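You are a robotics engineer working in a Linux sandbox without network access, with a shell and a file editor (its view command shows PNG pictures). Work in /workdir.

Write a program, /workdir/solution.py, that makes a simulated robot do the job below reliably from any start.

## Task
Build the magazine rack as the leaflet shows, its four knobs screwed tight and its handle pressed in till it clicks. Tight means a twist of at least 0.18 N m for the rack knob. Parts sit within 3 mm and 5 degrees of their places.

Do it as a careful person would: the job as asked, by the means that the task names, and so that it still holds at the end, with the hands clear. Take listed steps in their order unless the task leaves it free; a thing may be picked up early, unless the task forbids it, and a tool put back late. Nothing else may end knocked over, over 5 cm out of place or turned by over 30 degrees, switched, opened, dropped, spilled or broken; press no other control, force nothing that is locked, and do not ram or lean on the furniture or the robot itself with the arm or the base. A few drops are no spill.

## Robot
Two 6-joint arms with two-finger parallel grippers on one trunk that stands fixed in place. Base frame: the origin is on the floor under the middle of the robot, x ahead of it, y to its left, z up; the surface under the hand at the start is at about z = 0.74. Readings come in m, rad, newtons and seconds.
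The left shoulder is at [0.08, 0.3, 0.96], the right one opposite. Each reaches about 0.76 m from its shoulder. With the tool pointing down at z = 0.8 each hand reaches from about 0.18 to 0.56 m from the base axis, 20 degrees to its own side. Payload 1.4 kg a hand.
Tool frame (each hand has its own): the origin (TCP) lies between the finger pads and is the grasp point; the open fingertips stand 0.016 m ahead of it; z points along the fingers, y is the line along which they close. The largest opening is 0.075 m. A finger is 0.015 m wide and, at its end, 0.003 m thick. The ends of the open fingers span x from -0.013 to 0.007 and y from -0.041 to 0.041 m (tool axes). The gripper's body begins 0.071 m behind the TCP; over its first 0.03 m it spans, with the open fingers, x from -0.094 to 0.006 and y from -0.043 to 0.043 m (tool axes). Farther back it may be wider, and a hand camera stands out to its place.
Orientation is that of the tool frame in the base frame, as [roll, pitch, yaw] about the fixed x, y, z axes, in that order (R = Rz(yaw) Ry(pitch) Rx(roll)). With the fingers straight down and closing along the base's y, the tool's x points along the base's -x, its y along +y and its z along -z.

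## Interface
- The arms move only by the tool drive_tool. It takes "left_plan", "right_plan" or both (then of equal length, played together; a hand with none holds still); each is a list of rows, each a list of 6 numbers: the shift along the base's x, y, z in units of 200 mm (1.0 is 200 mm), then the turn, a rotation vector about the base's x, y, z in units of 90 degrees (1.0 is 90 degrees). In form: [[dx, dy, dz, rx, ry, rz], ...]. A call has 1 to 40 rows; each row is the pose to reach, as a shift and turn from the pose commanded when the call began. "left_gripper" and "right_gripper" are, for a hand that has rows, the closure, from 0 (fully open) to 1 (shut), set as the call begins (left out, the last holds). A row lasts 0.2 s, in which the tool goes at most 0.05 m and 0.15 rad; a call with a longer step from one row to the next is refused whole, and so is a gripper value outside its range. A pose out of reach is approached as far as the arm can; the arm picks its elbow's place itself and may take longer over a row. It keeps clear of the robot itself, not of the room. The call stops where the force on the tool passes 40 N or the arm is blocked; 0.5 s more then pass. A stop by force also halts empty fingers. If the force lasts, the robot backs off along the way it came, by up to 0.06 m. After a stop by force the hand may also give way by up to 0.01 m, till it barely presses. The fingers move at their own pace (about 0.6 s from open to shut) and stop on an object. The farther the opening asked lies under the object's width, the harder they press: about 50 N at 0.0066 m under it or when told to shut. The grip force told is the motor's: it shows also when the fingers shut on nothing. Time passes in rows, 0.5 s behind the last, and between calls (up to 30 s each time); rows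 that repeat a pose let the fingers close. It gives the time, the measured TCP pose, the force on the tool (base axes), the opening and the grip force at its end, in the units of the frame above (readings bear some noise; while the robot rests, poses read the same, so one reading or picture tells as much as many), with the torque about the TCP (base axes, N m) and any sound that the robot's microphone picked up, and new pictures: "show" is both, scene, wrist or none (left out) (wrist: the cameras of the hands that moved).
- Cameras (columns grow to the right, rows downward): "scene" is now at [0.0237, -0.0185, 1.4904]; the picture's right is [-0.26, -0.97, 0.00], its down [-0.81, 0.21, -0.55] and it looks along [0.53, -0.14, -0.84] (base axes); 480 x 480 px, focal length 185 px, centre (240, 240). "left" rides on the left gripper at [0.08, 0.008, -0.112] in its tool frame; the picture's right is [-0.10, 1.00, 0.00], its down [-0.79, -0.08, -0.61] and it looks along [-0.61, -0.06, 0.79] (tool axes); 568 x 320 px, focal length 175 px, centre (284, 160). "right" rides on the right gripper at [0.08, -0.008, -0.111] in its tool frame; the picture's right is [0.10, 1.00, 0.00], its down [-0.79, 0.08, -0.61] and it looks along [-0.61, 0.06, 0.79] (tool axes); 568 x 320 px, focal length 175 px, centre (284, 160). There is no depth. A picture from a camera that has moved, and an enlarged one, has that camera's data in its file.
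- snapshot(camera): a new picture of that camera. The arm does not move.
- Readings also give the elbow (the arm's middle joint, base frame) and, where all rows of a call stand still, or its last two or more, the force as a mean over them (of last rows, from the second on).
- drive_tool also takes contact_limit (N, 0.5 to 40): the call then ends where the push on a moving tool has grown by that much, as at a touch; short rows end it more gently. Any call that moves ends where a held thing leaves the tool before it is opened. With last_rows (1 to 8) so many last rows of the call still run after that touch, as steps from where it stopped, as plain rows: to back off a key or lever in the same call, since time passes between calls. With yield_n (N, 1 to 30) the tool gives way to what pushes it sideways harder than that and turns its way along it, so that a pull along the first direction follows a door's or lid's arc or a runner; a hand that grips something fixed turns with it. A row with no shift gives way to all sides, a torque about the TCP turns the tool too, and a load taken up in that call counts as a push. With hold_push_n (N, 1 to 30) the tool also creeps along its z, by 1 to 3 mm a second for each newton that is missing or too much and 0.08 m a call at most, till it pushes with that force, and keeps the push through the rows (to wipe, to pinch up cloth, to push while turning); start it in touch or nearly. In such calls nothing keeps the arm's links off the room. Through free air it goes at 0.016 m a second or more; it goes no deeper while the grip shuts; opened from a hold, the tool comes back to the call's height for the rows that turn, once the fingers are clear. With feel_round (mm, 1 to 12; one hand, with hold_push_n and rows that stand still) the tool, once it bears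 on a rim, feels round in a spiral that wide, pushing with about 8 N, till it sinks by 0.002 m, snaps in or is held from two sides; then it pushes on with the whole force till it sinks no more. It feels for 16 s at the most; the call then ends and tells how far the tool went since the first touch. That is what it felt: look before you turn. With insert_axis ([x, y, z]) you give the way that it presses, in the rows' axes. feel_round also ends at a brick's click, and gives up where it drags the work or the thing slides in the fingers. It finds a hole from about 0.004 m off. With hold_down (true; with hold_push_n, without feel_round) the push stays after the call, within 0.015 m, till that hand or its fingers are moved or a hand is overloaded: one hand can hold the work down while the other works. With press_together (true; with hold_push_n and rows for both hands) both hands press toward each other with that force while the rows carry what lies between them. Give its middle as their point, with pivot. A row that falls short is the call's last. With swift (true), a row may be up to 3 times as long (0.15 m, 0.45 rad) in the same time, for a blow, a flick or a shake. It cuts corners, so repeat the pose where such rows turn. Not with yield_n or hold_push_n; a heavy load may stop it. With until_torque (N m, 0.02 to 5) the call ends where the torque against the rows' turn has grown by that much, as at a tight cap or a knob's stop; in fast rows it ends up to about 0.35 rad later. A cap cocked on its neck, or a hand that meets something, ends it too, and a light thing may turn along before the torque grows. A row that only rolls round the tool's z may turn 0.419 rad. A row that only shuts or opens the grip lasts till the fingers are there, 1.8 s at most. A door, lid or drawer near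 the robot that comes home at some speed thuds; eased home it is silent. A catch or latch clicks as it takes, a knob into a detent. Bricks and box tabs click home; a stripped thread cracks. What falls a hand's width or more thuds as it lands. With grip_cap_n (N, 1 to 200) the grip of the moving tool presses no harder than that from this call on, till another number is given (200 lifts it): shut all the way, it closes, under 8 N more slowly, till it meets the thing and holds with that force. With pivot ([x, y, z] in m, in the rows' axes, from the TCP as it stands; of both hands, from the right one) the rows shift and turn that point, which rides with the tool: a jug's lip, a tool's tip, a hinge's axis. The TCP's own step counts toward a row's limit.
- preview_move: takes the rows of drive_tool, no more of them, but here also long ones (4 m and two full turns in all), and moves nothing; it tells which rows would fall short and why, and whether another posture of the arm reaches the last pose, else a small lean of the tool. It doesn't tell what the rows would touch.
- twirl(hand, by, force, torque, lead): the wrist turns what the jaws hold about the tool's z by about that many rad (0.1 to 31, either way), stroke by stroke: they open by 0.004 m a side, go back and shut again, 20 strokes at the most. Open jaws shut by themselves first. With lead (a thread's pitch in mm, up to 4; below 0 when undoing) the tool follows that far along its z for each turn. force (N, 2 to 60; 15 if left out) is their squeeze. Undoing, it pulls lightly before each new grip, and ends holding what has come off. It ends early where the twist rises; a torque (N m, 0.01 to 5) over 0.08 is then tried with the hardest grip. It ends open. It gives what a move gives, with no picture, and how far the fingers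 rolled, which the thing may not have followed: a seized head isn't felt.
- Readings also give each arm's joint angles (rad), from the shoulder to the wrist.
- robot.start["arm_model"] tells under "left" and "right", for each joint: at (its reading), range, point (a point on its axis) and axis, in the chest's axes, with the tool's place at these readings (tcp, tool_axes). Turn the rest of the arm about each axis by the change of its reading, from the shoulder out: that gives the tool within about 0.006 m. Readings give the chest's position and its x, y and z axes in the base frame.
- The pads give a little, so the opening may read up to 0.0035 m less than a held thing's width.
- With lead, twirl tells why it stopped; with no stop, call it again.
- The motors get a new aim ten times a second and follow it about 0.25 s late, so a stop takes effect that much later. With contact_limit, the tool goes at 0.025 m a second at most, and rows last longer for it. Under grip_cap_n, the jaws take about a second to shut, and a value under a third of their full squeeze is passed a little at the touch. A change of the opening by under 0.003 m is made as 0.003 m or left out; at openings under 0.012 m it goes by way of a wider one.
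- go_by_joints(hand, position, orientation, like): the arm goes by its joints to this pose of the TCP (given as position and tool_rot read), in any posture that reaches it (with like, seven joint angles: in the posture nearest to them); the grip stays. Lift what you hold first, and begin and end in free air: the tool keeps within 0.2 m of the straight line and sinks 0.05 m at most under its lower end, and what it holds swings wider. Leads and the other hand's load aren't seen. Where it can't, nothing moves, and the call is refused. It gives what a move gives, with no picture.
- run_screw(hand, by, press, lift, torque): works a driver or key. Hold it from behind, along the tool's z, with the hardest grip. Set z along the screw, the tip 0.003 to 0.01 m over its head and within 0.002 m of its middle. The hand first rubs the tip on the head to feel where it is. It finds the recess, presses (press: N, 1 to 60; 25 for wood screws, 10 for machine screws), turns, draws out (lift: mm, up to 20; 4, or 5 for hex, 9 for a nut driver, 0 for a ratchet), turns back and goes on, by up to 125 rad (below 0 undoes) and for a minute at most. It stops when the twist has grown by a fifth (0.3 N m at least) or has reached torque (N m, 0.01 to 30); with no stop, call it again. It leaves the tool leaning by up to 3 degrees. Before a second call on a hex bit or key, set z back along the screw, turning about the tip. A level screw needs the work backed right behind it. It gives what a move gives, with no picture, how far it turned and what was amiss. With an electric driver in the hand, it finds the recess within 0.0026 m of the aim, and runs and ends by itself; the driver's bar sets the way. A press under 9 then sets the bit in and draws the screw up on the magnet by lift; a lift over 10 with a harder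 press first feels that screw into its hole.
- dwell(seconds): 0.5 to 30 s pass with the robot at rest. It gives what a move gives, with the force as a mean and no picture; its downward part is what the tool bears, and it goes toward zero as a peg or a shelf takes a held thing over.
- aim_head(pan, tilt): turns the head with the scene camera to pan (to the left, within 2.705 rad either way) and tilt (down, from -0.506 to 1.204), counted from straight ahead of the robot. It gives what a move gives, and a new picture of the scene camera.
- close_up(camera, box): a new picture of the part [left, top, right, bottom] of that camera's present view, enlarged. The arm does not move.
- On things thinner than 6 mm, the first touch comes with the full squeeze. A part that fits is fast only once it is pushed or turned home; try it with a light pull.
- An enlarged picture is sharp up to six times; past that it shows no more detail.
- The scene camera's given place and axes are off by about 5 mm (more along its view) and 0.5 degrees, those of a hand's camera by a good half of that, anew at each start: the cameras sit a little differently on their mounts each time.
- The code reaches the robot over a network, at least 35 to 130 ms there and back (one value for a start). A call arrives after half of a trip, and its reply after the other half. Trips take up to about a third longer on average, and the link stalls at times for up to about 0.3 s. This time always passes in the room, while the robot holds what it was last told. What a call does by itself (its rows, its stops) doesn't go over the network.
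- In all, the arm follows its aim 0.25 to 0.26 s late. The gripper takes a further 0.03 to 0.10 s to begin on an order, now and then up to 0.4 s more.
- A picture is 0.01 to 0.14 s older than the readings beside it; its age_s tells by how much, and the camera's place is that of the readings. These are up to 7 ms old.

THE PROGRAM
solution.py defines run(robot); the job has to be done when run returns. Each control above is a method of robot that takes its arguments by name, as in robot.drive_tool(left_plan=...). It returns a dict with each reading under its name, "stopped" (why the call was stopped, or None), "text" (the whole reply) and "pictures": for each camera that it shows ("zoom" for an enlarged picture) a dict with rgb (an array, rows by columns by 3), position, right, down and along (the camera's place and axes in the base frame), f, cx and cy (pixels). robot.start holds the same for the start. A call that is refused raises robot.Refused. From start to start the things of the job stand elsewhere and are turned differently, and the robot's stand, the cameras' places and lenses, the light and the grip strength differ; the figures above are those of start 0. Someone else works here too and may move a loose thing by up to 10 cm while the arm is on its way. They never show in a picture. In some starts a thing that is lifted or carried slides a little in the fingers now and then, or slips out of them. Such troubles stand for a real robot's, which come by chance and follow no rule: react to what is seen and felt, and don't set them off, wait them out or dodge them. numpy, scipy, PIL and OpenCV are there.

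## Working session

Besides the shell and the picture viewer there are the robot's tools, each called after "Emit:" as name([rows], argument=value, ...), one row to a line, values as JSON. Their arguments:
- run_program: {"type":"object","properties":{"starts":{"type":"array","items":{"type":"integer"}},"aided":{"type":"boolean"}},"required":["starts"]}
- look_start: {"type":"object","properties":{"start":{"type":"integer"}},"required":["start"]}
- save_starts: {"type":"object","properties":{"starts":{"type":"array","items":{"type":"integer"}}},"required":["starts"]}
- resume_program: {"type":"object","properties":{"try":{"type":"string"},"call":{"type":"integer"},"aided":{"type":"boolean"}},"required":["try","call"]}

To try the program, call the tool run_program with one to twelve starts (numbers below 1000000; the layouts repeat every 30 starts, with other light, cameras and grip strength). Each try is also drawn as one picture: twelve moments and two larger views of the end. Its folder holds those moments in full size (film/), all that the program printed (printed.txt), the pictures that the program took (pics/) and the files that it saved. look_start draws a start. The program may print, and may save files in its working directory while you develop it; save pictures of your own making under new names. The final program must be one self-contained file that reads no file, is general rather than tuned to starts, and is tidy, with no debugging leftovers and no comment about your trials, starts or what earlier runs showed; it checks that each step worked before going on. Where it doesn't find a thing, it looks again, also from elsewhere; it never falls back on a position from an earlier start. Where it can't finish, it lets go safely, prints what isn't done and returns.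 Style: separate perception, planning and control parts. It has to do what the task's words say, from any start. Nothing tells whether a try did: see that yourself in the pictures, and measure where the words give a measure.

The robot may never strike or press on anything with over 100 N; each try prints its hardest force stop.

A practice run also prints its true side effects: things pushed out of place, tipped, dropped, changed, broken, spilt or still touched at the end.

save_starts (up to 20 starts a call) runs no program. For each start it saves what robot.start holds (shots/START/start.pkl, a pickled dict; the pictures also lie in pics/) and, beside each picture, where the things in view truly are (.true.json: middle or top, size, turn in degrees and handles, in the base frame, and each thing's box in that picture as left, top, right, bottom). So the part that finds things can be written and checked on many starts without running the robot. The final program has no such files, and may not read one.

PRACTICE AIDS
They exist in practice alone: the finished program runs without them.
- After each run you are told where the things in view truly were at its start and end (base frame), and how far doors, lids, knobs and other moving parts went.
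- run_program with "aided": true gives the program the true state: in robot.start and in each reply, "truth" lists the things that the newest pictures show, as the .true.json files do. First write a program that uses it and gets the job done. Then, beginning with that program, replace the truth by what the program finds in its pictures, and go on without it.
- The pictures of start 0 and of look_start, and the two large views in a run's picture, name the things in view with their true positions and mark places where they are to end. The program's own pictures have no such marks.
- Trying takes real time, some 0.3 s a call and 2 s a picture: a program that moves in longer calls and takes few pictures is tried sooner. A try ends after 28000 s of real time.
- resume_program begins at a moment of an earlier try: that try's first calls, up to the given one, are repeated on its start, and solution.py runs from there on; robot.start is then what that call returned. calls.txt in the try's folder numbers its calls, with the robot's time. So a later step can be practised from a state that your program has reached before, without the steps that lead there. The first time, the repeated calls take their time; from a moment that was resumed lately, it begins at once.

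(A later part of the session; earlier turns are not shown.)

```bash
cd /workdir && cat src/p3_map.py; cat src/p5_control.py
```

```text
def footprint(pose, size, margin=0.0):
    return apply(pose, np.array([(1, 1, 0), (-1, 1, 0), (-1, -1, 0), (1, -1, 0)]) * (np.array(size) / 2 + margin))


class TopView:
    """Scene pictures laid out on a level plane, each cell marked by its colour."""

    CELL = 2 * MM
    CORNER = np.array([0.16, -0.84])
    CELLS = (480, 840)

    def __init__(self, views, height):
        self.eye, self.z = views[0].camera.place, TABLE_Z + height
        self.places = self.CORNER + np.stack(np.meshgrid(*map(np.arange, self.CELLS), indexing="ij"), -1) * self.CELL
        points = np.dstack([self.places, np.full(self.CELLS, self.z)])
        features, inset = np.tile(COLOURS[UNKNOWN], (*self.CELLS, 1)), np.zeros(self.CELLS)
        for view in views:
            pixels = view.project(points)[0]
            inside = np.minimum(pixels, view.size - 1 - pixels).min(-1)
            better = inside > inset
            features[better], inset[better] = view.features(pick(view.rgb, pixels))[better], inside[better]
        red, blue, bright = (features / COLOUR_SCALE).transpose(2, 0, 1)
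        self.masks = {GREEN: (abs(red) < 0.08) & (abs(blue) < 0.11),
                      BRASS: (red > 0.1) & (blue < -0.27),
                      WALNUT: (red > 0.22) & (red - blue > 0.17) & (blue > -0.27),
                      BLUE: (red < 0.105) & (blue - red > 0.1),
                      WHITE: (red > 0.08) & (abs(red - blue + 0.02) < 0.1) & (bright > -0.1)}

    def blobs(self, mask, thinnest):
        """The places of each connected patch, largest first."""
        disc = cv2.getStructuringElement(cv2.MORPH_ELLIPSE, (int(thinnest / self.CELL) | 1,) * 2)
        count, numbers = cv2.connectedComponents(cv2.morphologyEx(mask.astype(np.uint8), cv2.MORPH_OPEN, disc))
        return sorted((self.places[numbers == k] for k in range(1, count)), key=len, reverse=True)

    def hidden_by(self, corner_sets, margin=0.0):
        """The cells that lie behind convex sets of points, as seen from the camera."""
        mask = np.zeros(self.CELLS, np.uint8)
        for corners in corner_sets:
            rays = corners - self.eye
            flat = self.eye[:2] + rays[:, :2] * (self.z - self.eye[2]) / np.minimum(rays[:, 2:], -0.05)
            cells = ((flat - self.CORNER) / self.CELL).round().astype(np.int32)
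            cv2.fillConvexPoly(mask, cv2.convexHull(np.ascontiguousarray(cells[:, ::-1])), 1)
        return cv2.dilate(mask, np.ones((2 * int(margin / self.CELL) + 1,) * 2)) > 0

    def unexplained(self, colour, world):
        """The cells on the table that have a colour which none of the known things may have put there."""
        alike = (colour, BEECH, BRASS, UNKNOWN)
        bodies = world.things() + [world.leaflet] * world.known(world.leaflet)
        known = [apply(body.pose, solid.corners) for body in bodies for solid in body.shape.solids if solid.material in alike]
        table = footprint(world.table.pose, world.table.shape.size, -4 * MM)
        return self.masks[colour] & self.hidden_by([table]) & ~self.hidden_by(known, 3 * MM)

    def rectangles(self, mask, size, count):
        """The poses at which a rectangle covers most of the mask, best first."""
        half = int(np.hypot(*size[:2]) / 2 / self.CELL) + 8
        x, y = np.mgrid[-half:half + 1, -half:half + 1] * self.CELL
        best, yaws = np.zeros(self.CELLS, np.float32), np.zeros(self.CELLS)
        for yaw in np.arange(-90, 90, 2 if size[0] > size[1] else 180) * DEG:
            beyond = np.maximum(abs(x * np.cos(yaw) + y * np.sin(yaw)) - size[0] / 2,
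                                abs(y * np.cos(yaw) - x * np.sin(yaw)) - size[1] / 2) - 2 * MM
            kernel = np.where(beyond < 0, 1.0, -0.4 * (beyond < 8 * MM)) / (beyond < 0).sum()
            score = cv2.filter2D(mask.astype(np.float32), -1, kernel.astype(np.float32), borderType=cv2.BORDER_CONSTANT)
            yaws[score > best] = yaw
            best = np.maximum(best, score)
        poses = []
        while len(poses) < count and best.max() > 0.12:
            cell = np.unravel_index(best.argmax(), self.CELLS)
            poses.append(shift(*self.places[cell], self.z) @ turn(z=yaws[cell]))
            best[self.hidden_by([footprint(poses[-1], size, 8 * MM)])] = 0
        return poses


@dataclass
class Mark:
    """The patch of colour by which a thing is spotted on the table."""

    LEVEL = 0.012  # of its middle over the table

    colour: int
    size: tuple
    height: float = LEVEL  # of its middle in the thing's frame
    attitudes: tuple = (np.eye(4),)  # the ways in which the thing may lie, the usual one first

    def sites(self, top, world):
        return top.rectangles(top.unexplained(self.colour, world), self.size, 3)

    def poses(self):
        """The poses that the thing may have in the frame of a site."""
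        return [attitude @ shift(z=-self.height) for attitude in self.attitudes]


MARKS = {BASE: Mark(WALNUT, BASE_SIZE), TRAY: Mark(BLUE, TRAY_SIZE), STAND: Mark(BLUE, STAND_SIZE),
         RAIL: Mark(WALNUT, RAIL_SIZE, RAIL_SIZE[2] / 2, tuple(turn(x=k * np.pi / 2) for k in range(4))),
         KNOB: Mark(BRASS, KNOB_SIZE, KNOB_SIZE[2] / 2,
                    (np.eye(4), turn(x=np.pi), *(spin @ turn(y=np.pi / 2) for spin in spins(12)))),
         SPINDLE: Mark(WALNUT, (SPINDLE_LENGTH, SPINDLE_WIDTH, 0), SPINDLE_LENGTH / 2, (turn(y=np.pi / 2),)),
         HANDLE: Mark(WALNUT, (GRIP_LENGTH, GRIP_WIDTH, 0), GRIP_HEIGHT, (turn(x=np.pi / 2), turn(x=-np.pi / 2)))}


def find_table(top):
    """The pose and shape of the green table top, or None."""
    patches = [blob for blob in top.blobs(top.masks[GREEN], 14 * MM) if len(blob) > 500]
    if not patches:
        return None
    (x, y), (length, width), angle = cv2.minAreaRect((np.vstack(patches) / MM).astype(np.float32))
    size = (length * MM, width * MM, 0.0)
    cloth = block((-size[0] / 2, -size[1] / 2, -MM), (size[0] / 2, size[1] / 2, 0), GREEN)
    return on_table(x * MM, y * MM, angle * DEG), Shape([cloth], size=size)


def find_leaflet(top, table):
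    """The pose and shape of the leaflet, a card that leans back from the middle of its foot, or None."""
    patches = top.blobs(top.masks[WHITE] & top.hidden_by([footprint(table.pose, table.shape.size, -0.02)]), 6 * MM)
    patches = [patch for patch in patches if len(patch) > 1500 and patch[:, 0].mean() > table.place[0]]
    if not patches:
        return None
    paper = patches[0]

    def in_frame(yaw):
        return paper @ turn(z=yaw)[:2, :2]

    yaw = min(np.arange(-30, 30) * DEG, key=lambda a: np.ptp(np.percentile(in_frame(a)[:, 0], (0.2, 8))))
    flat = in_frame(yaw)
    foot = flat[flat[:, 0] < np.percentile(flat[:, 0], 0.2) + 0.03]
    half, back, height = np.ptp(foot[:, 1]) / 2, 0.135, 0.265
    corners = [(x + t, y, z) for x, z in ((0, 0), (back, height)) for y in (-half, half) for t in (0, 3 * MM)]
    beads = [beads_along((0.012, y, 0), (back + 0.012, y, height), 0.015)[::2] for y in np.linspace(-half, half, 20)]
    pose = turn(z=yaw) @ shift(foot[:, 0].min(), foot[:, 1].min() + half, TABLE_Z)
    return pose, Shape([Solid(corners, UNKNOWN)], beads)


class Calibration:
    """Kalman filter for how far a tool truly lies from its reading.

    The state has the joints' zero errors, a shift of the whole arm, a shift and a turn
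    of the tool, and the joints' play, which is forgotten as they move.
    """

    LASTING = np.r_[np.array([1.0, 1.0, 1.0, 1.5, 1.5, 2.0]) * DEG, [8 * MM] * 3, [4 * MM] * 3, [1.5 * DEG] * 3]
    PLAY = np.array([0.25, 0.25, 0.25, 0.5, 0.5, 0.5]) * DEG
    MEMORY = 0.5

    def __init__(self, kinematics):
        self.kinematics = kinematics
        self.state = np.zeros(21)
        self.covariance = np.diag(np.r_[self.LASTING, self.PLAY] ** 2)
        self.joints = None

    def _model(self, pose):
        jacobian = self.kinematics.jacobian(self.kinematics.joints(pose))
        return np.hstack([jacobian, np.vstack([pose[:3, :3].T, np.zeros((3, 3))]), np.eye(6), jacobian])

    def true_pose(self, reading):
        return reading @ from_twist(self._model(reading) @ self.state)

    def reading_for(self, pose):
        reading = pose
        for _ in range(2):
            reading = pose @ inverse(from_twist(self._model(reading) @ self.state))
        return reading

    def spread(self, reading):
        """The doubt about the tool's pose, grown by the way it has come since the last look."""
        joints = self.kinematics.joints(reading)
        way = np.inf if self.joints is None else norm(joints - self.joints) + 0.1
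        kept = np.r_[np.ones(15), np.full(6, np.exp(-way / self.MEMORY))]
        self.joints = joints
        self.state = self.state * kept
        self.covariance = self.covariance * np.outer(kept, kept) + np.diag(np.r_[np.zeros(15), self.PLAY ** 2] * (1 - kept ** 2))
        model = self._model(reading)
        return np.linalg.cholesky(model @ self.covariance @ model.T + 1e-10 * np.eye(6))

    def learn(self, reading, twist, covariance):
        """Takes over a fit that started from the present estimate and its spread."""
        model = self._model(reading)
        before = model @ self.covariance @ model.T + 1e-10 * np.eye(6)
        gain = self.covariance @ model.T @ np.linalg.inv(before)
        self.state = self.state + gain @ twist
        self.covariance = self.covariance - gain @ (before - covariance) @ gain.T


class Eyes:
    """Takes the pictures and keeps the world up to date with them."""

    HEAD_TILT = 1.05
    MAX_ZOOM = 6
    GOOD_SHARE = 0.55

    def __init__(self, robot, world):
        self.robot, self.world = robot, world
        self.scene = Body("scene")
        self.frames = {}
        self.mounts = {}
        self.calibrations = {side: Calibration(hand.kinematics) for side, hand in world.hands.items()}

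    def open(self, readings):
        """Turns the head to the table and notes each camera's whole view and place."""
        picture = self.robot.aim_head(pan=0.0, tilt=self.HEAD_TILT)["pictures"]["scene"]
        self.scene.local = camera_pose(picture)
        self.frames["scene"] = View(picture, self.scene)
        for side, hand in self.world.hands.items():
            picture = self.robot.start["pictures"][side]
            hand.camera.local = self.mounts[side] = inverse(readings[side]) @ camera_pose(picture)
            self.frames[side] = View(picture, hand.camera)

    def view(self, camera, points=None):
        """A new picture of one camera, enlarged as far as it still shows the points."""
        frame = self.frames[camera.name]
        pixels = np.array([(0, 0), frame.size]) if points is None else frame.project(points)[0].clip(0, frame.size)
        share = max((np.ptp(pixels, axis=0) / frame.size).max() + 0.03, 1 / self.MAX_ZOOM)
        if share > 0.9:
            return View(self.robot.snapshot(camera=camera.name)["pictures"][camera.name], camera, frame.balance)
        size = np.ceil(frame.size * share)
        corner = np.clip((pixels.min(0) + pixels.max(0) - size) / 2, 0, frame.size - size).round()
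        box = [int(v) for v in (*corner, *(corner + size))]
        return View(self.robot.close_up(camera=camera.name, box=box)["pictures"]["zoom"], camera, frame.balance)

    def extent(self, body):
        return np.vstack([apply(rider.pose, rider.shape.corners) for rider in self.world.things(body)])

    def fit(self, views, freedoms, bodies=None):
        return Fit(views, bodies or self.world.things(), self.world.scenery(), freedoms)

    # ---- The whole table

    def overview(self, camera):
        if camera is not self.scene:
            return [self.view(camera)]
        return [self.view(camera, footprint(on_table(0.55, y), (0.7, 0.66, 0))) for y in (0.32, -0.36)]

    def survey(self, upright):
        """Checks that each loose thing is where it was, and seeks those of the missing ones that should be upright."""
        world, views = self.world, self.overview(self.scene)
        if not world.known(world.table):
            self._find_furniture(TopView(views, 0))
        loose = [body for body in world.things() if body.parent is None]
        if loose:
            fit = self.fit(views, {body: sliding(body, 1.5 * MM, 0.5 * DEG) for body in loose})
            shifted = [body for body in loose if norm(fit.result(body)[0][:3]) > 2 * MM or fit.firmness(body) < 0.4]
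            fit.undo()
            for body in loose:
                found, expected = fit.counts(world.things(body))
                if (body in shifted or found < 0.7 * expected) and not self.locate(body, 6 * MM, 3 * DEG):
                    world.lose(body)
        sought = [body for body in upright if body in world.missing]
        top = TopView(views, Mark.LEVEL) if sought else None
        for body in sought:
            self._seek(body, top)

    def _find_furniture(self, top):
        for body, find in ((self.world.table, find_table), (self.world.leaflet, lambda t: find_leaflet(t, self.world.table))):
            found = find(top)
            if found is None:
                break
            body.local, body.shape = found
            if body in self.world.missing:
                self.world.missing.remove(body)
        if not self.world.known(self.world.table):
            raise Trouble("the table is not to be seen")

    def _seek(self, body, top):
        world = self.world
        for site in MARKS[body.shape].sites(top, world):
            body.put(on_table(*site[:2, 3], yaw_of(site)))
            world.missing.remove(body)
            if self.locate(body, 6 * MM, 2.5 * DEG):
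                return
            world.missing.append(body)

    def locate(self, body, shifts, turns):
        """Places one loose thing exactly, in an enlarged scene picture; tells whether it is there."""
        fit = self.fit([self.view(self.scene, self.extent(body))], {body: sliding(body, shifts, turns)},
                       self.world.things(body))
        found = fit.confirms(body, 0.45)
        if not found:
            fit.undo()
        return found

    def spot(self, body, camera):
        """The sites at which a camera shows something like a missing thing."""
        return MARKS[body.shape].sites(TopView(self.overview(camera), Mark.LEVEL), self.world)

    def examine(self, body, pose):
        """Tries each way that a missing thing may lie at a site on the pictures of all cameras; tells whether it is there."""
        world, mark, site = self.world, MARKS[body.shape], Body("site", pose=pose)
        hands, length = world.hands.values(), mark.size[0]
        points = np.vstack([apply(shift(*step) @ pose @ local, body.shape.corners) for local in mark.poses()[:2]
                            for step in itertools.product((-0.02, 0.02), (-0.02, 0.02), (0, 0.04))])
        views = [self.view(camera, points) for camera in (self.scene, *(hand.camera for hand in hands))]
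        world.missing.remove(body)

        def attempt(start, local, freedoms):
            site.local, body.local, body.parent = start, local, site
            fit = self.fit(views, freedoms, world.things(body))
            outcome = fit.score(), site.pose, body.pose, fit.confirms(body, 0.5)
            LOG('   attempt', round(outcome[0], 1), 1000 * body.middle, body.pose[:3, 2], outcome[3])
            fit.undo()
            return outcome

        wide = freedom((8 * MM + 0.04 * length, 8 * MM, 8 * MM), (0, 0.25 * length, 3 * DEG))
        _, start, _, _ = max((attempt(raised(pose, height), mark.poses()[0], {site: wide}) for height in (0, 0.02, 0.04)),
                             key=lambda outcome: outcome[0])
        close = {site: freedom(2 * MM, (0, 0.03 * length, 7 * MM / length)), **{hand.tool: freedom(1.5 * MM) for hand in hands}}
        _, _, best, found = max((attempt(start, local, close) for local in mark.poses()), key=lambda outcome: outcome[0])
        body.put(best)
        if not found:
            world.lose(body)
        return found

    def level_scene_camera(self):
        """Corrects the scene camera's height and lean by the things that stand on the table."""
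        world = self.world
        loose = [body for body in world.things() if body.parent is None]
        groups = ([world.base], [world.tray], [world.stand], world.rails, world.knobs)
        views = [self.view(self.scene, np.vstack([self.extent(b) for b in group if b in loose]))
                 for group in groups if set(group) & set(loose)]
        if not views:
            raise Trouble("none of the things is to be seen")
        leaning = carried_over(freedom((0, 0, 8 * MM), (0.6 * DEG, 0.6 * DEG, 0)), shift(*-loose[0].place) @ self.scene.pose)
        self.fit(views, {self.scene: leaning, **{body: sliding(body, 3 * MM, 1 * DEG) for body in loose}})

    # ---- The hands

    def measure_mount(self, hand):
        """Finds where a hand's camera sits from the look of its own open fingers."""
        tips = apply(hand.tool.pose, [(x, y, z) for x, z in ((0.01, 0.03), (-0.02, -0.03)) for y in (-0.06, 0.06)])
        fit = Fit([self.view(hand.camera, tips)], hand.fingers, hand.bodies(), {hand.camera: freedom(3 * MM, 0.3 * DEG)})
        if fit.share() < self.GOOD_SHARE:
            fit.undo()
        return fit.share() >= self.GOOD_SHARE

    def look(self, hand, freedoms=None, details=()):
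        """Finds a hand's true pose in its camera's picture, along with other free frames.

        Each of the details, a camera and some points, adds an enlarged picture.
        """
        views = [self.view(camera, points) for camera, points in (*details, (hand.camera, None))]
        readings = {other: view.reading @ inverse(self.mounts[other.side])
                    for view in views for other in self.world.hands.values() if view.camera is other.camera}
        spreads = {}
        for other, reading in readings.items():
            spreads[other.tool] = self.calibrations[other.side].spread(reading)
            other.set(self.calibrations[other.side].true_pose(reading), other.opening)
        fit = self.fit(views, {**spreads, **(freedoms or {})})
        standing = [body for body in self.world.things() if not body.rides_on(hand.tool)]
        found, expected = fit.counts(standing, views[-1])
        if found < 0.4 * expected - 4:
            fit.undo()
            raise Trouble(f"the {hand.side} hand's camera does not show what it should")
        for other, reading in readings.items():
            self.calibrations[other.side].learn(reading, *fit.result(other.tool))
        return fit

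    def watch(self, hand, body):
        """Finds the hand's pose beside a part that it is about to take."""
        root = body.root
        freedoms = {root: sliding(root, 1 * MM, 0.5 * DEG)}
        if body.shape is KNOB:
            freedoms[body] = sliding(body, 2 * MM, 0)
        if not self.look(hand, freedoms, [(self.scene, self.extent(root))]).confirms(body, 0.4):
            raise Trouble(f"the {body.name} is no longer where it was")

    def sight(self, hand, seat, looseness=1.0):
        """Measures a hand's load and its seat on the base, from the head and from both hands."""
        load, base = hand.load, self.world.base
        length, width, height = load.shape.size
        lowest = TABLE_Z + (0.03 if load.shape is RAIL else RAIL_TOP if load.shape is KNOB else 0)
        flat = footprint(seat, (length, width, 0), np.array([0.02, 0.02, 0]))[:, :2]
        points = np.array([(x, y, z) for x, y in flat for z in (lowest, self.extent(load)[:, 2].max())])
        cameras = [self.scene, self.world.partner(hand).camera] + [hand.camera] * (length == width)
        for scale in (looseness, 4, 10):
            slip = carried_over(scale * freedom((1.5 * MM, 0.5 * MM, 1.5 * MM), (0.5 * DEG, 2 * DEG, 0.5 * DEG)), load.local)
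            if load.shape is KNOB:
                slip = sliding(load, scale * 1.2 * MM, 0)
            fit = self.look(hand, {base: sliding(base, scale * 0.7 * MM, scale * 0.2 * DEG), load: slip},
                            [(camera, points) for camera in cameras])
            if fit.confirms(load, 0.45 if scale == looseness else 0.3):
                return
        raise Trouble(f"the {load.name} does not lie in the fingers as it should")

    def verify(self, hand, parts):
        """Checks, from the head and from both hands, that parts sit on the base where they were put."""
        base, points = self.world.base, np.vstack([self.extent(part) for part in parts])
        cameras = [self.scene, self.world.partner(hand).camera] + [hand.camera] * (len(parts) > 1)
        freedoms = {part: freedom((0.5 * MM, 0.5 * MM, 3 * MM), (DEG, DEG, 0)) for part in parts}
        fit = self.look(hand, {base: sliding(base, MM, 0.3 * DEG), **freedoms}, [(camera, points) for camera in cameras])
        astray = [part for part in parts if norm(fit.result(part)[0][:3]) > 3 * MM or fit.misses([part])]
        LOG('   verify', *[f'{part.name} {fit.result(part)[0][2] * 1000:.1f} {fit.counts([part])}' for part in parts])
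        for part in set(parts) - set(astray):
            part.local = fit.origins[part]
        if astray:
            raise Trouble(f"a {astray[0].name} is not seen to sit in its place")


# =============================================================================
# CONTROL
# =============================================================================

FAST, CALM, SLOW, CREEP = 0.036, 0.024, 0.012, 0.004  # metres a row


def span(twists):
    """The length of a move, a turn counting as the way of a point 0.28 m from its axis."""
    return np.maximum(norm(twists[..., :3]), 0.28 * norm(twists[..., 3:]))


class Arms:
    """Sends true tool poses to the motors and keeps the hands' models at their readings."""

    ROW_UNITS = np.r_[[0.2] * 3, [np.pi / 2] * 3]
    MAX_ROWS = 24
    LOST, DRIFT = 6.0, 0.3  # variances of an aim, in those of a reading

    def __init__(self, robot, world, calibrations):
        self.robot, self.world, self.calibrations = robot, world, calibrations
        self.reply = None
        self.clicked = False
        self.note(robot.start)
        self.aims = {hand: self.reading(hand) for hand in world.hands.values()}
        self.doubts = dict.fromkeys(self.aims, self.LOST)

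    def note(self, reply):
        """Takes over the readings of a reply."""
        self.reply = reply
        self.clicked |= bool(re.search("heard.*(click|snap)", reply["text"]))
        for side, hand in self.world.hands.items():
            reading = self.reading(hand)
            hand.set(self.calibrations[side].true_pose(reading), reply[side + "_width"])
            hand.misreading = hand.kinematics.joints(reading) - hand.kinematics.joints(hand.tool.pose)

    def _follow_aim(self, hand, twist, pressing):
        """Keeps track of the pose that the motors aim at, which the rows count from and the readings scatter about."""
        aim = displaced(self.aims[hand], twist)
        error = difference(aim, self.reading(hand))
        if self.reply["stopped"] or span(error) > (0.04 if pressing else 6 * MM):
            gain, self.doubts[hand] = 1.0, self.LOST
        else:
            gain = 0.0 if pressing else self.doubts[hand] / (self.doubts[hand] + 1)
            self.doubts[hand] = (1 - gain) * self.doubts[hand] + self.DRIFT
        self.aims[hand] = displaced(aim, gain * error)

    def reading(self, hand):
        pose = shift(*self.reply[hand.side + "_position"])
        pose[:3, :3] = Rotation.from_euler("xyz", self.reply[hand.side + "_tool_rot"]).as_matrix()
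        return pose

    def squeezes(self, hand):
        return self.reply[hand.side + "_gripper_force"] > 5

    def push_felt(self, hand):
        return self.reply[hand.side + "_wrist_force"][2]

    def twist_felt(self, hand):
        """The torque against a clockwise turn about the vertical."""
        return self.reply[hand.side + "_wrist_torque"][2]

    def play(self, twists, openings=None, pressing=False, **options):
        """One call of the motors, with a list of twists for each hand; tells why it stopped early, if it did."""
        for hand, rows in twists.items():
            options[hand.side + "_plan"] = (np.array(rows) / self.ROW_UNITS).tolist()
        for hand, opening in (openings or {}).items():
            options[hand.side + "_gripper"] = float(np.clip(1 - opening / MAX_OPENING, 0, 1))
        try:
            self.note(self.robot.drive_tool(**options))
        except self.robot.Refused as refusal:
            raise Trouble(f"a move was refused: {refusal}") from refusal
        for hand, rows in twists.items():
            self._follow_aim(hand, rows[-1], pressing)
        for hand in twists:
            self._check_load(hand)
        return self.reply["stopped"]

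    def _check_load(self, hand):
        load = hand.load
        if load is not None and hand.opening < HANDLING[load.shape].width / 2:
            hand.load = None
            self.world.lose(load)
            raise Trouble(f"the {load.name} slipped out of the fingers")

    def drive(self, paths, pace, rests=0, openings=None, **options):
        """Moves hands together through lists of poses of equal length; tells why it stopped early, if it did."""
        tracks = {hand: [self.aims[hand]] + [self.calibrations[hand.side].reading_for(pose) for pose in poses]
                  for hand, poses in paths.items()}
        legs = {hand: np.array([difference(a, b) for a, b in zip(track, track[1:])]) for hand, track in tracks.items()}
        lengths = np.max([span(leg) for leg in legs.values()], 0)
        marks = np.r_[0, np.cumsum(lengths + 1e-9)]
        ticks = np.interp(np.linspace(0, marks[-1], int(marks[-1] / pace) + 2), marks, np.arange(len(marks)))
        ticks = np.r_[ticks, [ticks[-1]] * rests] * (1 - 1e-9)
        rows = {hand: [displaced(tracks[hand][int(t)], legs[hand][int(t)] * (t % 1)) for t in ticks] for hand in paths}
        for first in range(0, len(ticks) - 1, self.MAX_ROWS):
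            stopped = self.play({hand: [difference(poses[first], pose) for pose in poses[first + 1:][:self.MAX_ROWS]]
                                 for hand, poses in rows.items()}, openings, **options)
            if stopped:
                return stopped
        return None

    def move(self, hand, *poses, pace=SLOW, rests=0, opening=None, **options):
        """A move that nothing should stop."""
        stopped = self.drive({hand: poses}, pace, rests, None if opening is None else {hand: opening}, **options)
        if stopped:
            raise Trouble(f"the {hand.side} hand was stopped: {stopped}")

    def travel(self, hand, goal, opening=None):
        """Goes to a pose by a way that is clear of all known things."""
        self.move(hand, *plan_route(self.world, hand, goal), pace=FAST if hand.load is None else CALM, rests=2)
        if opening is not None:
            self.open(hand, opening)

    def settle(self, hand, goal, within=1 * MM, tries=2):
        """Repeats small moves till the tool is read to be at the goal."""
        for _ in range(tries):
            error = difference(hand.tool.pose, goal)
            if max(norm(error[:3]), 0.1 * norm(error[3:])) < within:
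                break
            self.move(hand, goal, rests=1)

    def line_up(self, hand, pose, height):
        """Holds a load over a pose, correcting till its pegs are read to be well within their play."""
        for _ in range(4):
            self.move(hand, holding(hand, pose, height), rests=1)
            if norm(peg_offsets(hand.load, pose)[:, :2]).max() < 0.65 * HANDLING[hand.load.shape].play:
                break

    def feel(self, hand, goal, push):
        """Creeps toward a pose; tells whether something was met on the way."""
        return self.drive({hand: [goal]}, CREEP, pressing=True, contact_limit=push) is not None

    def swing(self, hand, poses, opening, **options):
        """A quick stroke through the poses, one row each, while the fingers go to an opening; tells why it stopped."""
        rows = [difference(self.aims[hand], self.calibrations[hand.side].reading_for(pose)) for pose in poses]
        return self.play({hand: rows[:1] + rows}, {hand: opening}, swift=True, **options)

    def ease(self, hand):
        """Stops pressing on whatever the hand bears on."""
        self.drive({hand: [hand.tool.pose]}, SLOW, pressing=True)

    def open(self, hand, opening):
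        if abs(hand.opening - opening) > 3 * MM:
            self.play({hand: np.zeros((1, 6))}, {hand: opening}, grip_cap_n=200)

    def shut(self, hand, force=200):
        self.play({hand: np.zeros((3, 6))}, {hand: 0.0}, grip_cap_n=force)
```

```bash
cd /workdir && cat exp/k2.py; cat build.py; cat devwrap.py; for s in 61 63 68 71 73 79; do echo "#### $s"; grep -E "^==|!!|truth" runs/023_start$s/log.txt | grep -v checkpoint | cut -c1-120 | head -40; done
```

```text
def tidy(b):
    fails=0
    for _ in range(12):
        try:
            if fails: b.recover()
            name,step,*a=b.next_step()
            if not name.startswith(('find a','turn a')): return True
            step(*a); LOG('== done',name,_ROBOT.n); SAVE(b,name); fails=0
        except Trouble as t:
            LOG('!!',t); fails+=1
            if fails>1: break
    LOG('!! gave up'); return False
def flip(b,p):
    p.put(p.pose@shift(z=p.shape.size[2])@turn(x=np.pi)); LOG('== flip',p.name)
    b.turn_up(p); b.search(p)
def drop(b,p,h,tw,off):
    LOG('== drop',p.name)
    hand,p,pose,op=plan_fetch(b.world,[p],[p.pose]); b.park(b.world.partner(hand)); b.take(hand,p,pose,op)
    goal=leaned_into_reach(hand,displaced(raised(hand.tool.pose,h),np.r_[off,0,tw]))
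    if goal is not None and arm_gap(hand,goal,hand.opening,b.world.obstacles(hand),p.beads(p.local))>.005: b.arms.travel(hand,goal)
    b.release(hand,p.pose); b.world.lose(p); b.recover()
def main(b):
    b.wake(); b.get_bearings(); b.preparations=b.preparations[2:]; w=b.world; rng=np.random.default_rng(int(w.base.place[0]*1e4))
    def forget():
        for p in [*w.missing]+[p for p in w.knobs+w.rails if toppled(p)]:
            if p in w.kit: w.kit.remove(p)
    def knob(): return max(w.waiting(KNOB),key=lambda k:min(w.inset(k.place),.12)-max(k.place[0]-.45,0))
    def rail(): return max(w.waiting(RAIL),key=lambda k:k.place[1])
    def both(p): flip(b,p); flip(b,p)
    for act in (lambda:both(knob()),lambda:both(rail()),lambda:drop(b,knob(),.04,np.r_[0,-50*DEG,0],(.02,0)),lambda:drop(b,rail(),.02,np.r_[0,0,12*DEG],(0,-.04)),
                lambda:drop(b,knob(),.08,np.r_[0,-20*DEG,0],w.base.place[:2]-knob().place[:2])):
        try: act()
        except Trouble as t: LOG('!! setup',t); b.recover()
        if not tidy(b): forget()
"""build.py            -> final solution.py (development hooks stripped)
   build.py exp/x.py [state.pkl] -> development build with main(builder) from exp/x.py"""
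import glob, sys, os, re
s=''.join(open(f).read() for f in sorted(glob.glob('/workdir/src/p*.py')))
if len(sys.argv)>1:
    s+=open('/workdir/devwrap.py').read()+f"\nRESUME={os.path.abspath(sys.argv[2]) if len(sys.argv)>2 else None!r}\n"+open(sys.argv[1]).read()
else:
    s=re.sub(r'(?m)^ *(LOG|CHECK|STEP)\(.*\n','',s).rstrip('\n')+'\n'
    assert not re.search(r'\b(LOG|CHECK|STEP|TW)\(',s)
compile(s,'solution.py','exec'); open('/workdir/solution.py','w').write(s)


# ---------------- development wrapper ----------------
import pickle as _pickle, time as _time, traceback as _tb, os as _os
np.set_printoptions(suppress=True, precision=1, linewidth=200)
_LOG = open('log.txt', 'w')
def LOG(*a): print(*a, file=_LOG, flush=True)
def TW(x): return np.r_[x[:3] * 1000, np.degrees(x[3:])].round(1)
_TIMES = {}
class _Proxy:
    def __init__(s, r, n=0): s.r, s.n, s.start, s.Refused, s.truth, s.clock = r, n, r.start, r.Refused, r.start.get('truth'), 0
    def __getattr__(s, name):
        def call(**k):
            s.n += 1; t0 = _time.time()
            try: rep = getattr(s.r, name)(**k)
            except s.Refused as e:
                LOG(f'#{s.n} {name} REFUSED {e}'); raise
            kind = name + str(k.get('camera', ''))[:5]; _TIMES.setdefault(kind, []).append(_time.time() - t0)
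            if rep.get('truth'): s.truth = rep['truth']
            if 'left_position' in rep:
                s.clock = rep['clock']
                o = {a: (round(b, 2) if isinstance(b, float) else b) for a, b in k.items() if not a.endswith('_plan') and b != 200}
                t = f"#{s.n} {rep['clock']:.0f}s {name if name != 'drive_tool' else ''} {o if o else ''}"
                for h in ('left', 'right'):
                    if h + '_plan' in k or k.get('hand') == h:
                        if h + '_plan' in k: t += f" {h[0].upper()} {len(k[h + '_plan'])}r {TW(np.array(k[h + '_plan'][-1]) * Arms.ROW_UNITS)}"
                        t += f" p{np.array(rep[h + '_position']) * 1000} F{np.array(rep[h + '_wrist_force'])} T{np.array(rep[h + '_wrist_torque']).tolist()} w{rep[h + '_width'] * 1000:.1f} g{rep[h + '_gripper_force']:.0f}"
                extra = [l for l in rep['text'].split('\n') if not l.startswith(('left_', 'right_', 'clock', 'chest', 'head pan', 'truth', 'stopped in row', 'stops so far')) and 'joints allow' not in l]
                LOG(t, ('STOP ' + str(rep['stopped'])[11:(22 if 'as much as was asked' in rep['stopped'] else 300)]) if rep['stopped'] else '', '|'.join(extra)[:400])
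            return rep
        return call
_Fit = Fit
_ROBOT = None
class Fit(_Fit):
    def __init__(s, *a, **k):
        t = _time.process_time(); super().__init__(*a, **k)
        ims = []
        for v in s.views:
            im = cv2.resize(v.rgb.clip(0, 255).astype(np.uint8), None, fx=1.5, fy=1.5, interpolation=cv2.INTER_CUBIC)
            for o in s.outlines:
                if o.view is v:
                    for p, m in zip(v.project(o.points())[0], o.matched):
                        cv2.circle(im, tuple(int(x) for x in (((p + .5) * 1.5 - .5) * 16).round()), 14, (0, 255, 255) if m else (255, 0, 0), -1, cv2.LINE_AA, 4)
            ims.append(cv2.copyMakeBorder(im, 0, int(max(w.size[1] for w in s.views) * 1.5) - im.shape[0], 0, 0, cv2.BORDER_CONSTANT))
        _os.makedirs('fits', exist_ok=True); name = f'fits/{_ROBOT.n}'
        while _os.path.exists(name + '.jpg'): name += 'b'
        cv2.imwrite(name + '.jpg', np.hstack(ims)[..., ::-1])
        LOG(f'   {name} {_time.process_time() - t:.1f}s', [s.counts(None, v) for v in s.views],
            *[f'{f.name}{TW(s.result(f)[0])}{s.counts([b for b in s.bodies if b.rides_on(f)])}' + (f'~{s.firmness(f):.2f}' if f in s.bodies else '') for f in list(s.freedoms)[:4]])
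def _names(): return {k: v for k, v in globals().items() if isinstance(v, (type, Shape)) and getattr(v, '__module__', __name__) == Shape.__module__}
def SAVE(b, tag):
    ids = {id(v): k for k, v in _names().items()}; ids[id(_ROBOT)] = '_ROBOT'
    class P(_pickle.Pickler):
        def persistent_id(s, o): return ids.get(id(o))
    with open(f'state_{_ROBOT.n}.pkl', 'wb') as f: P(f).dump(b)
    LOG(f'== checkpoint {tag} call {_ROBOT.n} t={_ROBOT.clock:.0f}')
def LOAD(path):
    class U(_pickle.Unpickler):
        def persistent_load(s, k): return globals()[k]
    b = U(open(path, 'rb')).load(); w = b.world; w.holders = [w.base, w.stand, w.tray]
    for x in w.scenery(): x.shape.corners = np.vstack([q.corners for q in x.shape.solids])
    return b
_TRUE = {'base': ('magazine rack base', .083), 'spindle': ('spindle', .07), 'rail': ('rack rail', .01), 'knob': ('rack knob', .011), 'handle': ('rack handle', .1155)}
def CHECK(b, bodies=None):
    for body in bodies or b.world.things():
        if body.name in _TRUE and _ROBOT.truth:
            n, z = _TRUE[body.name]; c = apply(body.pose, UP * z)
            T = [t for t in _ROBOT.truth if t['name'] == n]
            if T:
                t = min(T, key=lambda t: norm(c - t['centre']))
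                LOG(f"   truth {body.name} at {np.array(t['centre']) * 1000} err {(c - t['centre']) * 1000} yaw {yaw_of(body.pose) / DEG:.1f}/{t['yaw']} tilt {lean_of(body.pose) / DEG:.1f}/{t.get('tilt')}")
_print = print
def print(*a, **k):
    if 'file' not in k: LOG('!!', *a); a = (f'#{_ROBOT.n}',) + a
    _print(*a, **k)
UNTIL = None
def STEP(self, name):
    SAVE(self, name)
    if UNTIL and UNTIL(self, name): raise KeyboardInterrupt
_run = run
def run(robot):
    global _ROBOT
    _ROBOT = _Proxy(robot, int(RESUME.split('_')[-1][:-4]) if RESUME else 0)
    try: main(LOAD(RESUME) if RESUME else Builder(_ROBOT))
    except KeyboardInterrupt: pass
    except Exception: LOG(_tb.format_exc()); print(_tb.format_exc()[-200:])
    LOG('real time', {k: (len(v), round(sum(v))) for k, v in _TIMES.items()}, 'cpu', round(_time.process_time()), 'sim', _ROBOT.clock)
#### 61
== flip knob
   truth knob at [336. -22. 754.] err [-5.7  1.6  1.3] yaw -89.4/153.0 tilt 90.0/116
== flip knob
   truth knob at [380. -17. 751.] err [-8.1  2.1  1.9] yaw -96.0/-115.0 tilt 180.0/180
== done turn a knob up 123
   truth knob at [395. -16. 753.] err [-8.1  1.9  0.3] yaw 89.8/124.0 tilt 90.0/90
== done find a knob 139
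!! a knob that has fallen over cannot be turned up
!! a knob that has fallen over cannot be turned up
!! gave up
== flip rail
!! setup a rail that has fallen over cannot be turned up
!! a rail that has fallen over cannot be turned up
!! a rail that has fallen over cannot be turned up
!! gave up
== drop knob
   truth knob at [414. 175. 751.] err [-6.8  2.4  0.6] yaw -91.1/28.0 tilt 179.9/180
== done find a knob 178
== done turn a knob up 198
   truth knob at [376. 173. 754.] err [-7.2  2.5 -0.7] yaw 90.1/-48.0 tilt 90.0/90
== done find a knob 215
!! a knob that has fallen over cannot be turned up
!! a knob that has fallen over cannot be turned up
!! gave up
== drop rail
   truth rail at [ 504. -213.  750.] err [-7.2  1.9  0. ] yaw 6.5/7.0 tilt 0.1/0
== done find a rail 250
== drop knob
   truth knob at [568.   6. 775.] err [-6.9  2.2  0.2] yaw -91.2/111.0 tilt 180.0/180
== done find a knob 282
!! a knob that has fallen over cannot be turned up
!! a knob that has fallen over cannot be turned up
!! gave up
#### 63
== flip knob
!! setup the knob slipped out of the fingers
   truth knob at [457. 182. 751.] err [ 1.4  0.  -0.1] yaw -93.6/-151.0 tilt 0.0/0
== done find a knob 74
== flip rail
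!! setup a rail that has fallen over cannot be turned up
!! a rail that has fallen over cannot be turned up
!! a rail that has fallen over cannot be turned up
!! gave up
== drop knob
   truth knob at [543. 184. 751.] err [2.1 0.  3.8] yaw -97.1/-28.0 tilt 0.0/180
== done find a knob 116
== drop rail
   truth rail at [ 495. -215.  750.] err [1.3 0.1 0.3] yaw -0.0/0.0 tilt 0.1/0
== done find a rail 149
== drop knob
   truth knob at [544. -11. 775.] err [ 1.1  0.2 -0.5] yaw -92.2/-60.0 tilt 0.0/0
== done find a knob 183
#### 68
== flip knob
   truth knob at [ 453. -206.  754.] err [ 3.5 -1.1  0.2] yaw 89.5/136.0 tilt 90.0/90
== flip knob
!! setup a knob that has fallen over cannot be turned up
!! a knob that has fallen over cannot be turned up
!! a knob that has fallen over cannot be turned up
!! gave up
== flip rail
!! setup a rail that has fallen over cannot be turned up
!! a rail that has fallen over cannot be turned up
!! a rail that has fallen over cannot be turned up
!! gave up
== drop knob
   truth knob at [ 479. -148.  754.] err [ 2.3 -2.9  0.8] yaw -90.2/87.0 tilt 90.0/90
== done find a knob 108
!! a knob that has fallen over cannot be turned up
!! a knob that has fallen over cannot be turned up
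!! gave up
== drop rail
   truth rail at [ 552. -323.  750.] err [ 2.2 -3.2  0.7] yaw -5.9/174.0 tilt 0.2/0
== done find a rail 136
== drop knob
   truth knob at [ 479. -148.  754.] err [ 3.1 -3.1 -0.9] yaw 90.7/87.0 tilt 90.0/90
== done find a knob 168
!! a knob that has fallen over cannot be turned up
!! a knob that has fallen over cannot be turned up
!! gave up
#### 71
== flip knob
   truth knob at [ 370. -148.  754.] err [ 8.  -1.2  0.6] yaw -91.1/-135.0 tilt 90.0/90
== flip knob
   truth knob at [ 417. -145.  751.] err [ 7.3 -0.8  1.2] yaw -87.6/-118.0 tilt 180.0/180
== done turn a knob up 126
   truth knob at [ 429. -147.  754.] err [ 6.6 -0.1  0.2] yaw -90.3/92.0 tilt 90.0/90
== done find a knob 144
!! a knob that has fallen over cannot be turned up
!! a knob that has fallen over cannot be turned up
!! gave up
== flip rail
!! setup the rail is no longer where it was
!! the rail is no longer where it was
!! the rail is no longer where it was
!! gave up
== drop knob
!! setup the knob is no longer where it was
   truth knob at [ 429. -147.  754.] err [ 6.4 -0.2  0.3] yaw 102.9/92.0 tilt 90.0/90
== done find a knob 191
!! a knob that has fallen over cannot be turned up
!! a knob that has fallen over cannot be turned up
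!! gave up
== drop rail
   truth rail at [ 490. -247.  750.] err [ 8.1 -0.5  0.5] yaw -5.4/-5.0 tilt 0.1/0
== done find a rail 226
== drop knob
   truth knob at [ 429. -147.  754.] err [ 6.8 -0.3 -0. ] yaw -90.0/92.0 tilt 90.0/90
== done find a knob 261
!! a knob that has fallen over cannot be turned up
!! a knob that has fallen over cannot be turned up
!! gave up
#### 73
== flip knob
   truth knob at [396.  87. 753.] err [-1.6 -2.8  2.2] yaw 90.6/172.0 tilt 90.0/116
== flip knob
   truth knob at [393.  93. 751.] err [-2.2 -3.9  0.8] yaw -88.5/-148.0 tilt 0.0/0
== flip rail
!! setup the rail is no longer where it was
!! the rail is no longer where it was
!! the rail is no longer where it was
!! gave up
== drop knob
   truth knob at [312. 163. 754.] err [-1.8 -2.9  1.9] yaw -85.2/8.0 tilt 90.0/90
== done find a knob 148
== done turn a knob up 167
   truth knob at [395.  83. 751.] err [-1.7 -3.9  1.3] yaw -88.5/53.0 tilt 0.1/0
== done find a knob 181
== drop rail
   truth rail at [ 457. -214.  750.] err [-2.2 -3.6  1.1] yaw -1.0/-1.0 tilt 0.3/0
== done find a rail 216
== drop knob
   truth knob at [568. -10. 775.] err [-1.8 -3.5  0.5] yaw -93.7/50.0 tilt 0.0/0
== done find a knob 272
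#### 79
== flip knob
!! setup the knob is no longer where it was
== done turn a knob up 60
   truth knob at [ 352. -174.  754.] err [-0.8 -1.4 -0.3] yaw 89.9/49.0 tilt 90.0/90
== done find a knob 78
== done turn a knob up 99
   truth knob at [ 361. -178.  751.] err [-1.5 -1.3  0.1] yaw -92.3/171.0 tilt 0.0/0
== done find a knob 117
== flip rail
!! setup a rail that has fallen over cannot be turned up
!! a rail that has fallen over cannot be turned up
!! a rail that has fallen over cannot be turned up
!! gave up
== drop knob
   truth knob at [ 406. -143.  754.] err [-0.8 -0.7  0.3] yaw 90.0/72.0 tilt 90.0/90
== done find a knob 157
!! a knob that has fallen over cannot be turned up
!! a knob that has fallen over cannot be turned up
!! gave up
== drop rail
   truth rail at [ 542. -210.  750.] err [-1.6 -0.8 -0.3] yaw 0.2/-180.0 tilt 0.0/0
== done find a rail 190
== drop knob
   truth knob at [ 406. -143.  754.] err [-0.8 -0.7 -0. ] yaw 90.0/72.0 tilt 90.0/90
== done find a knob 224
!! a knob that has fallen over cannot be turned up
!! a knob that has fallen over cannot be turned up
!! gave up
```

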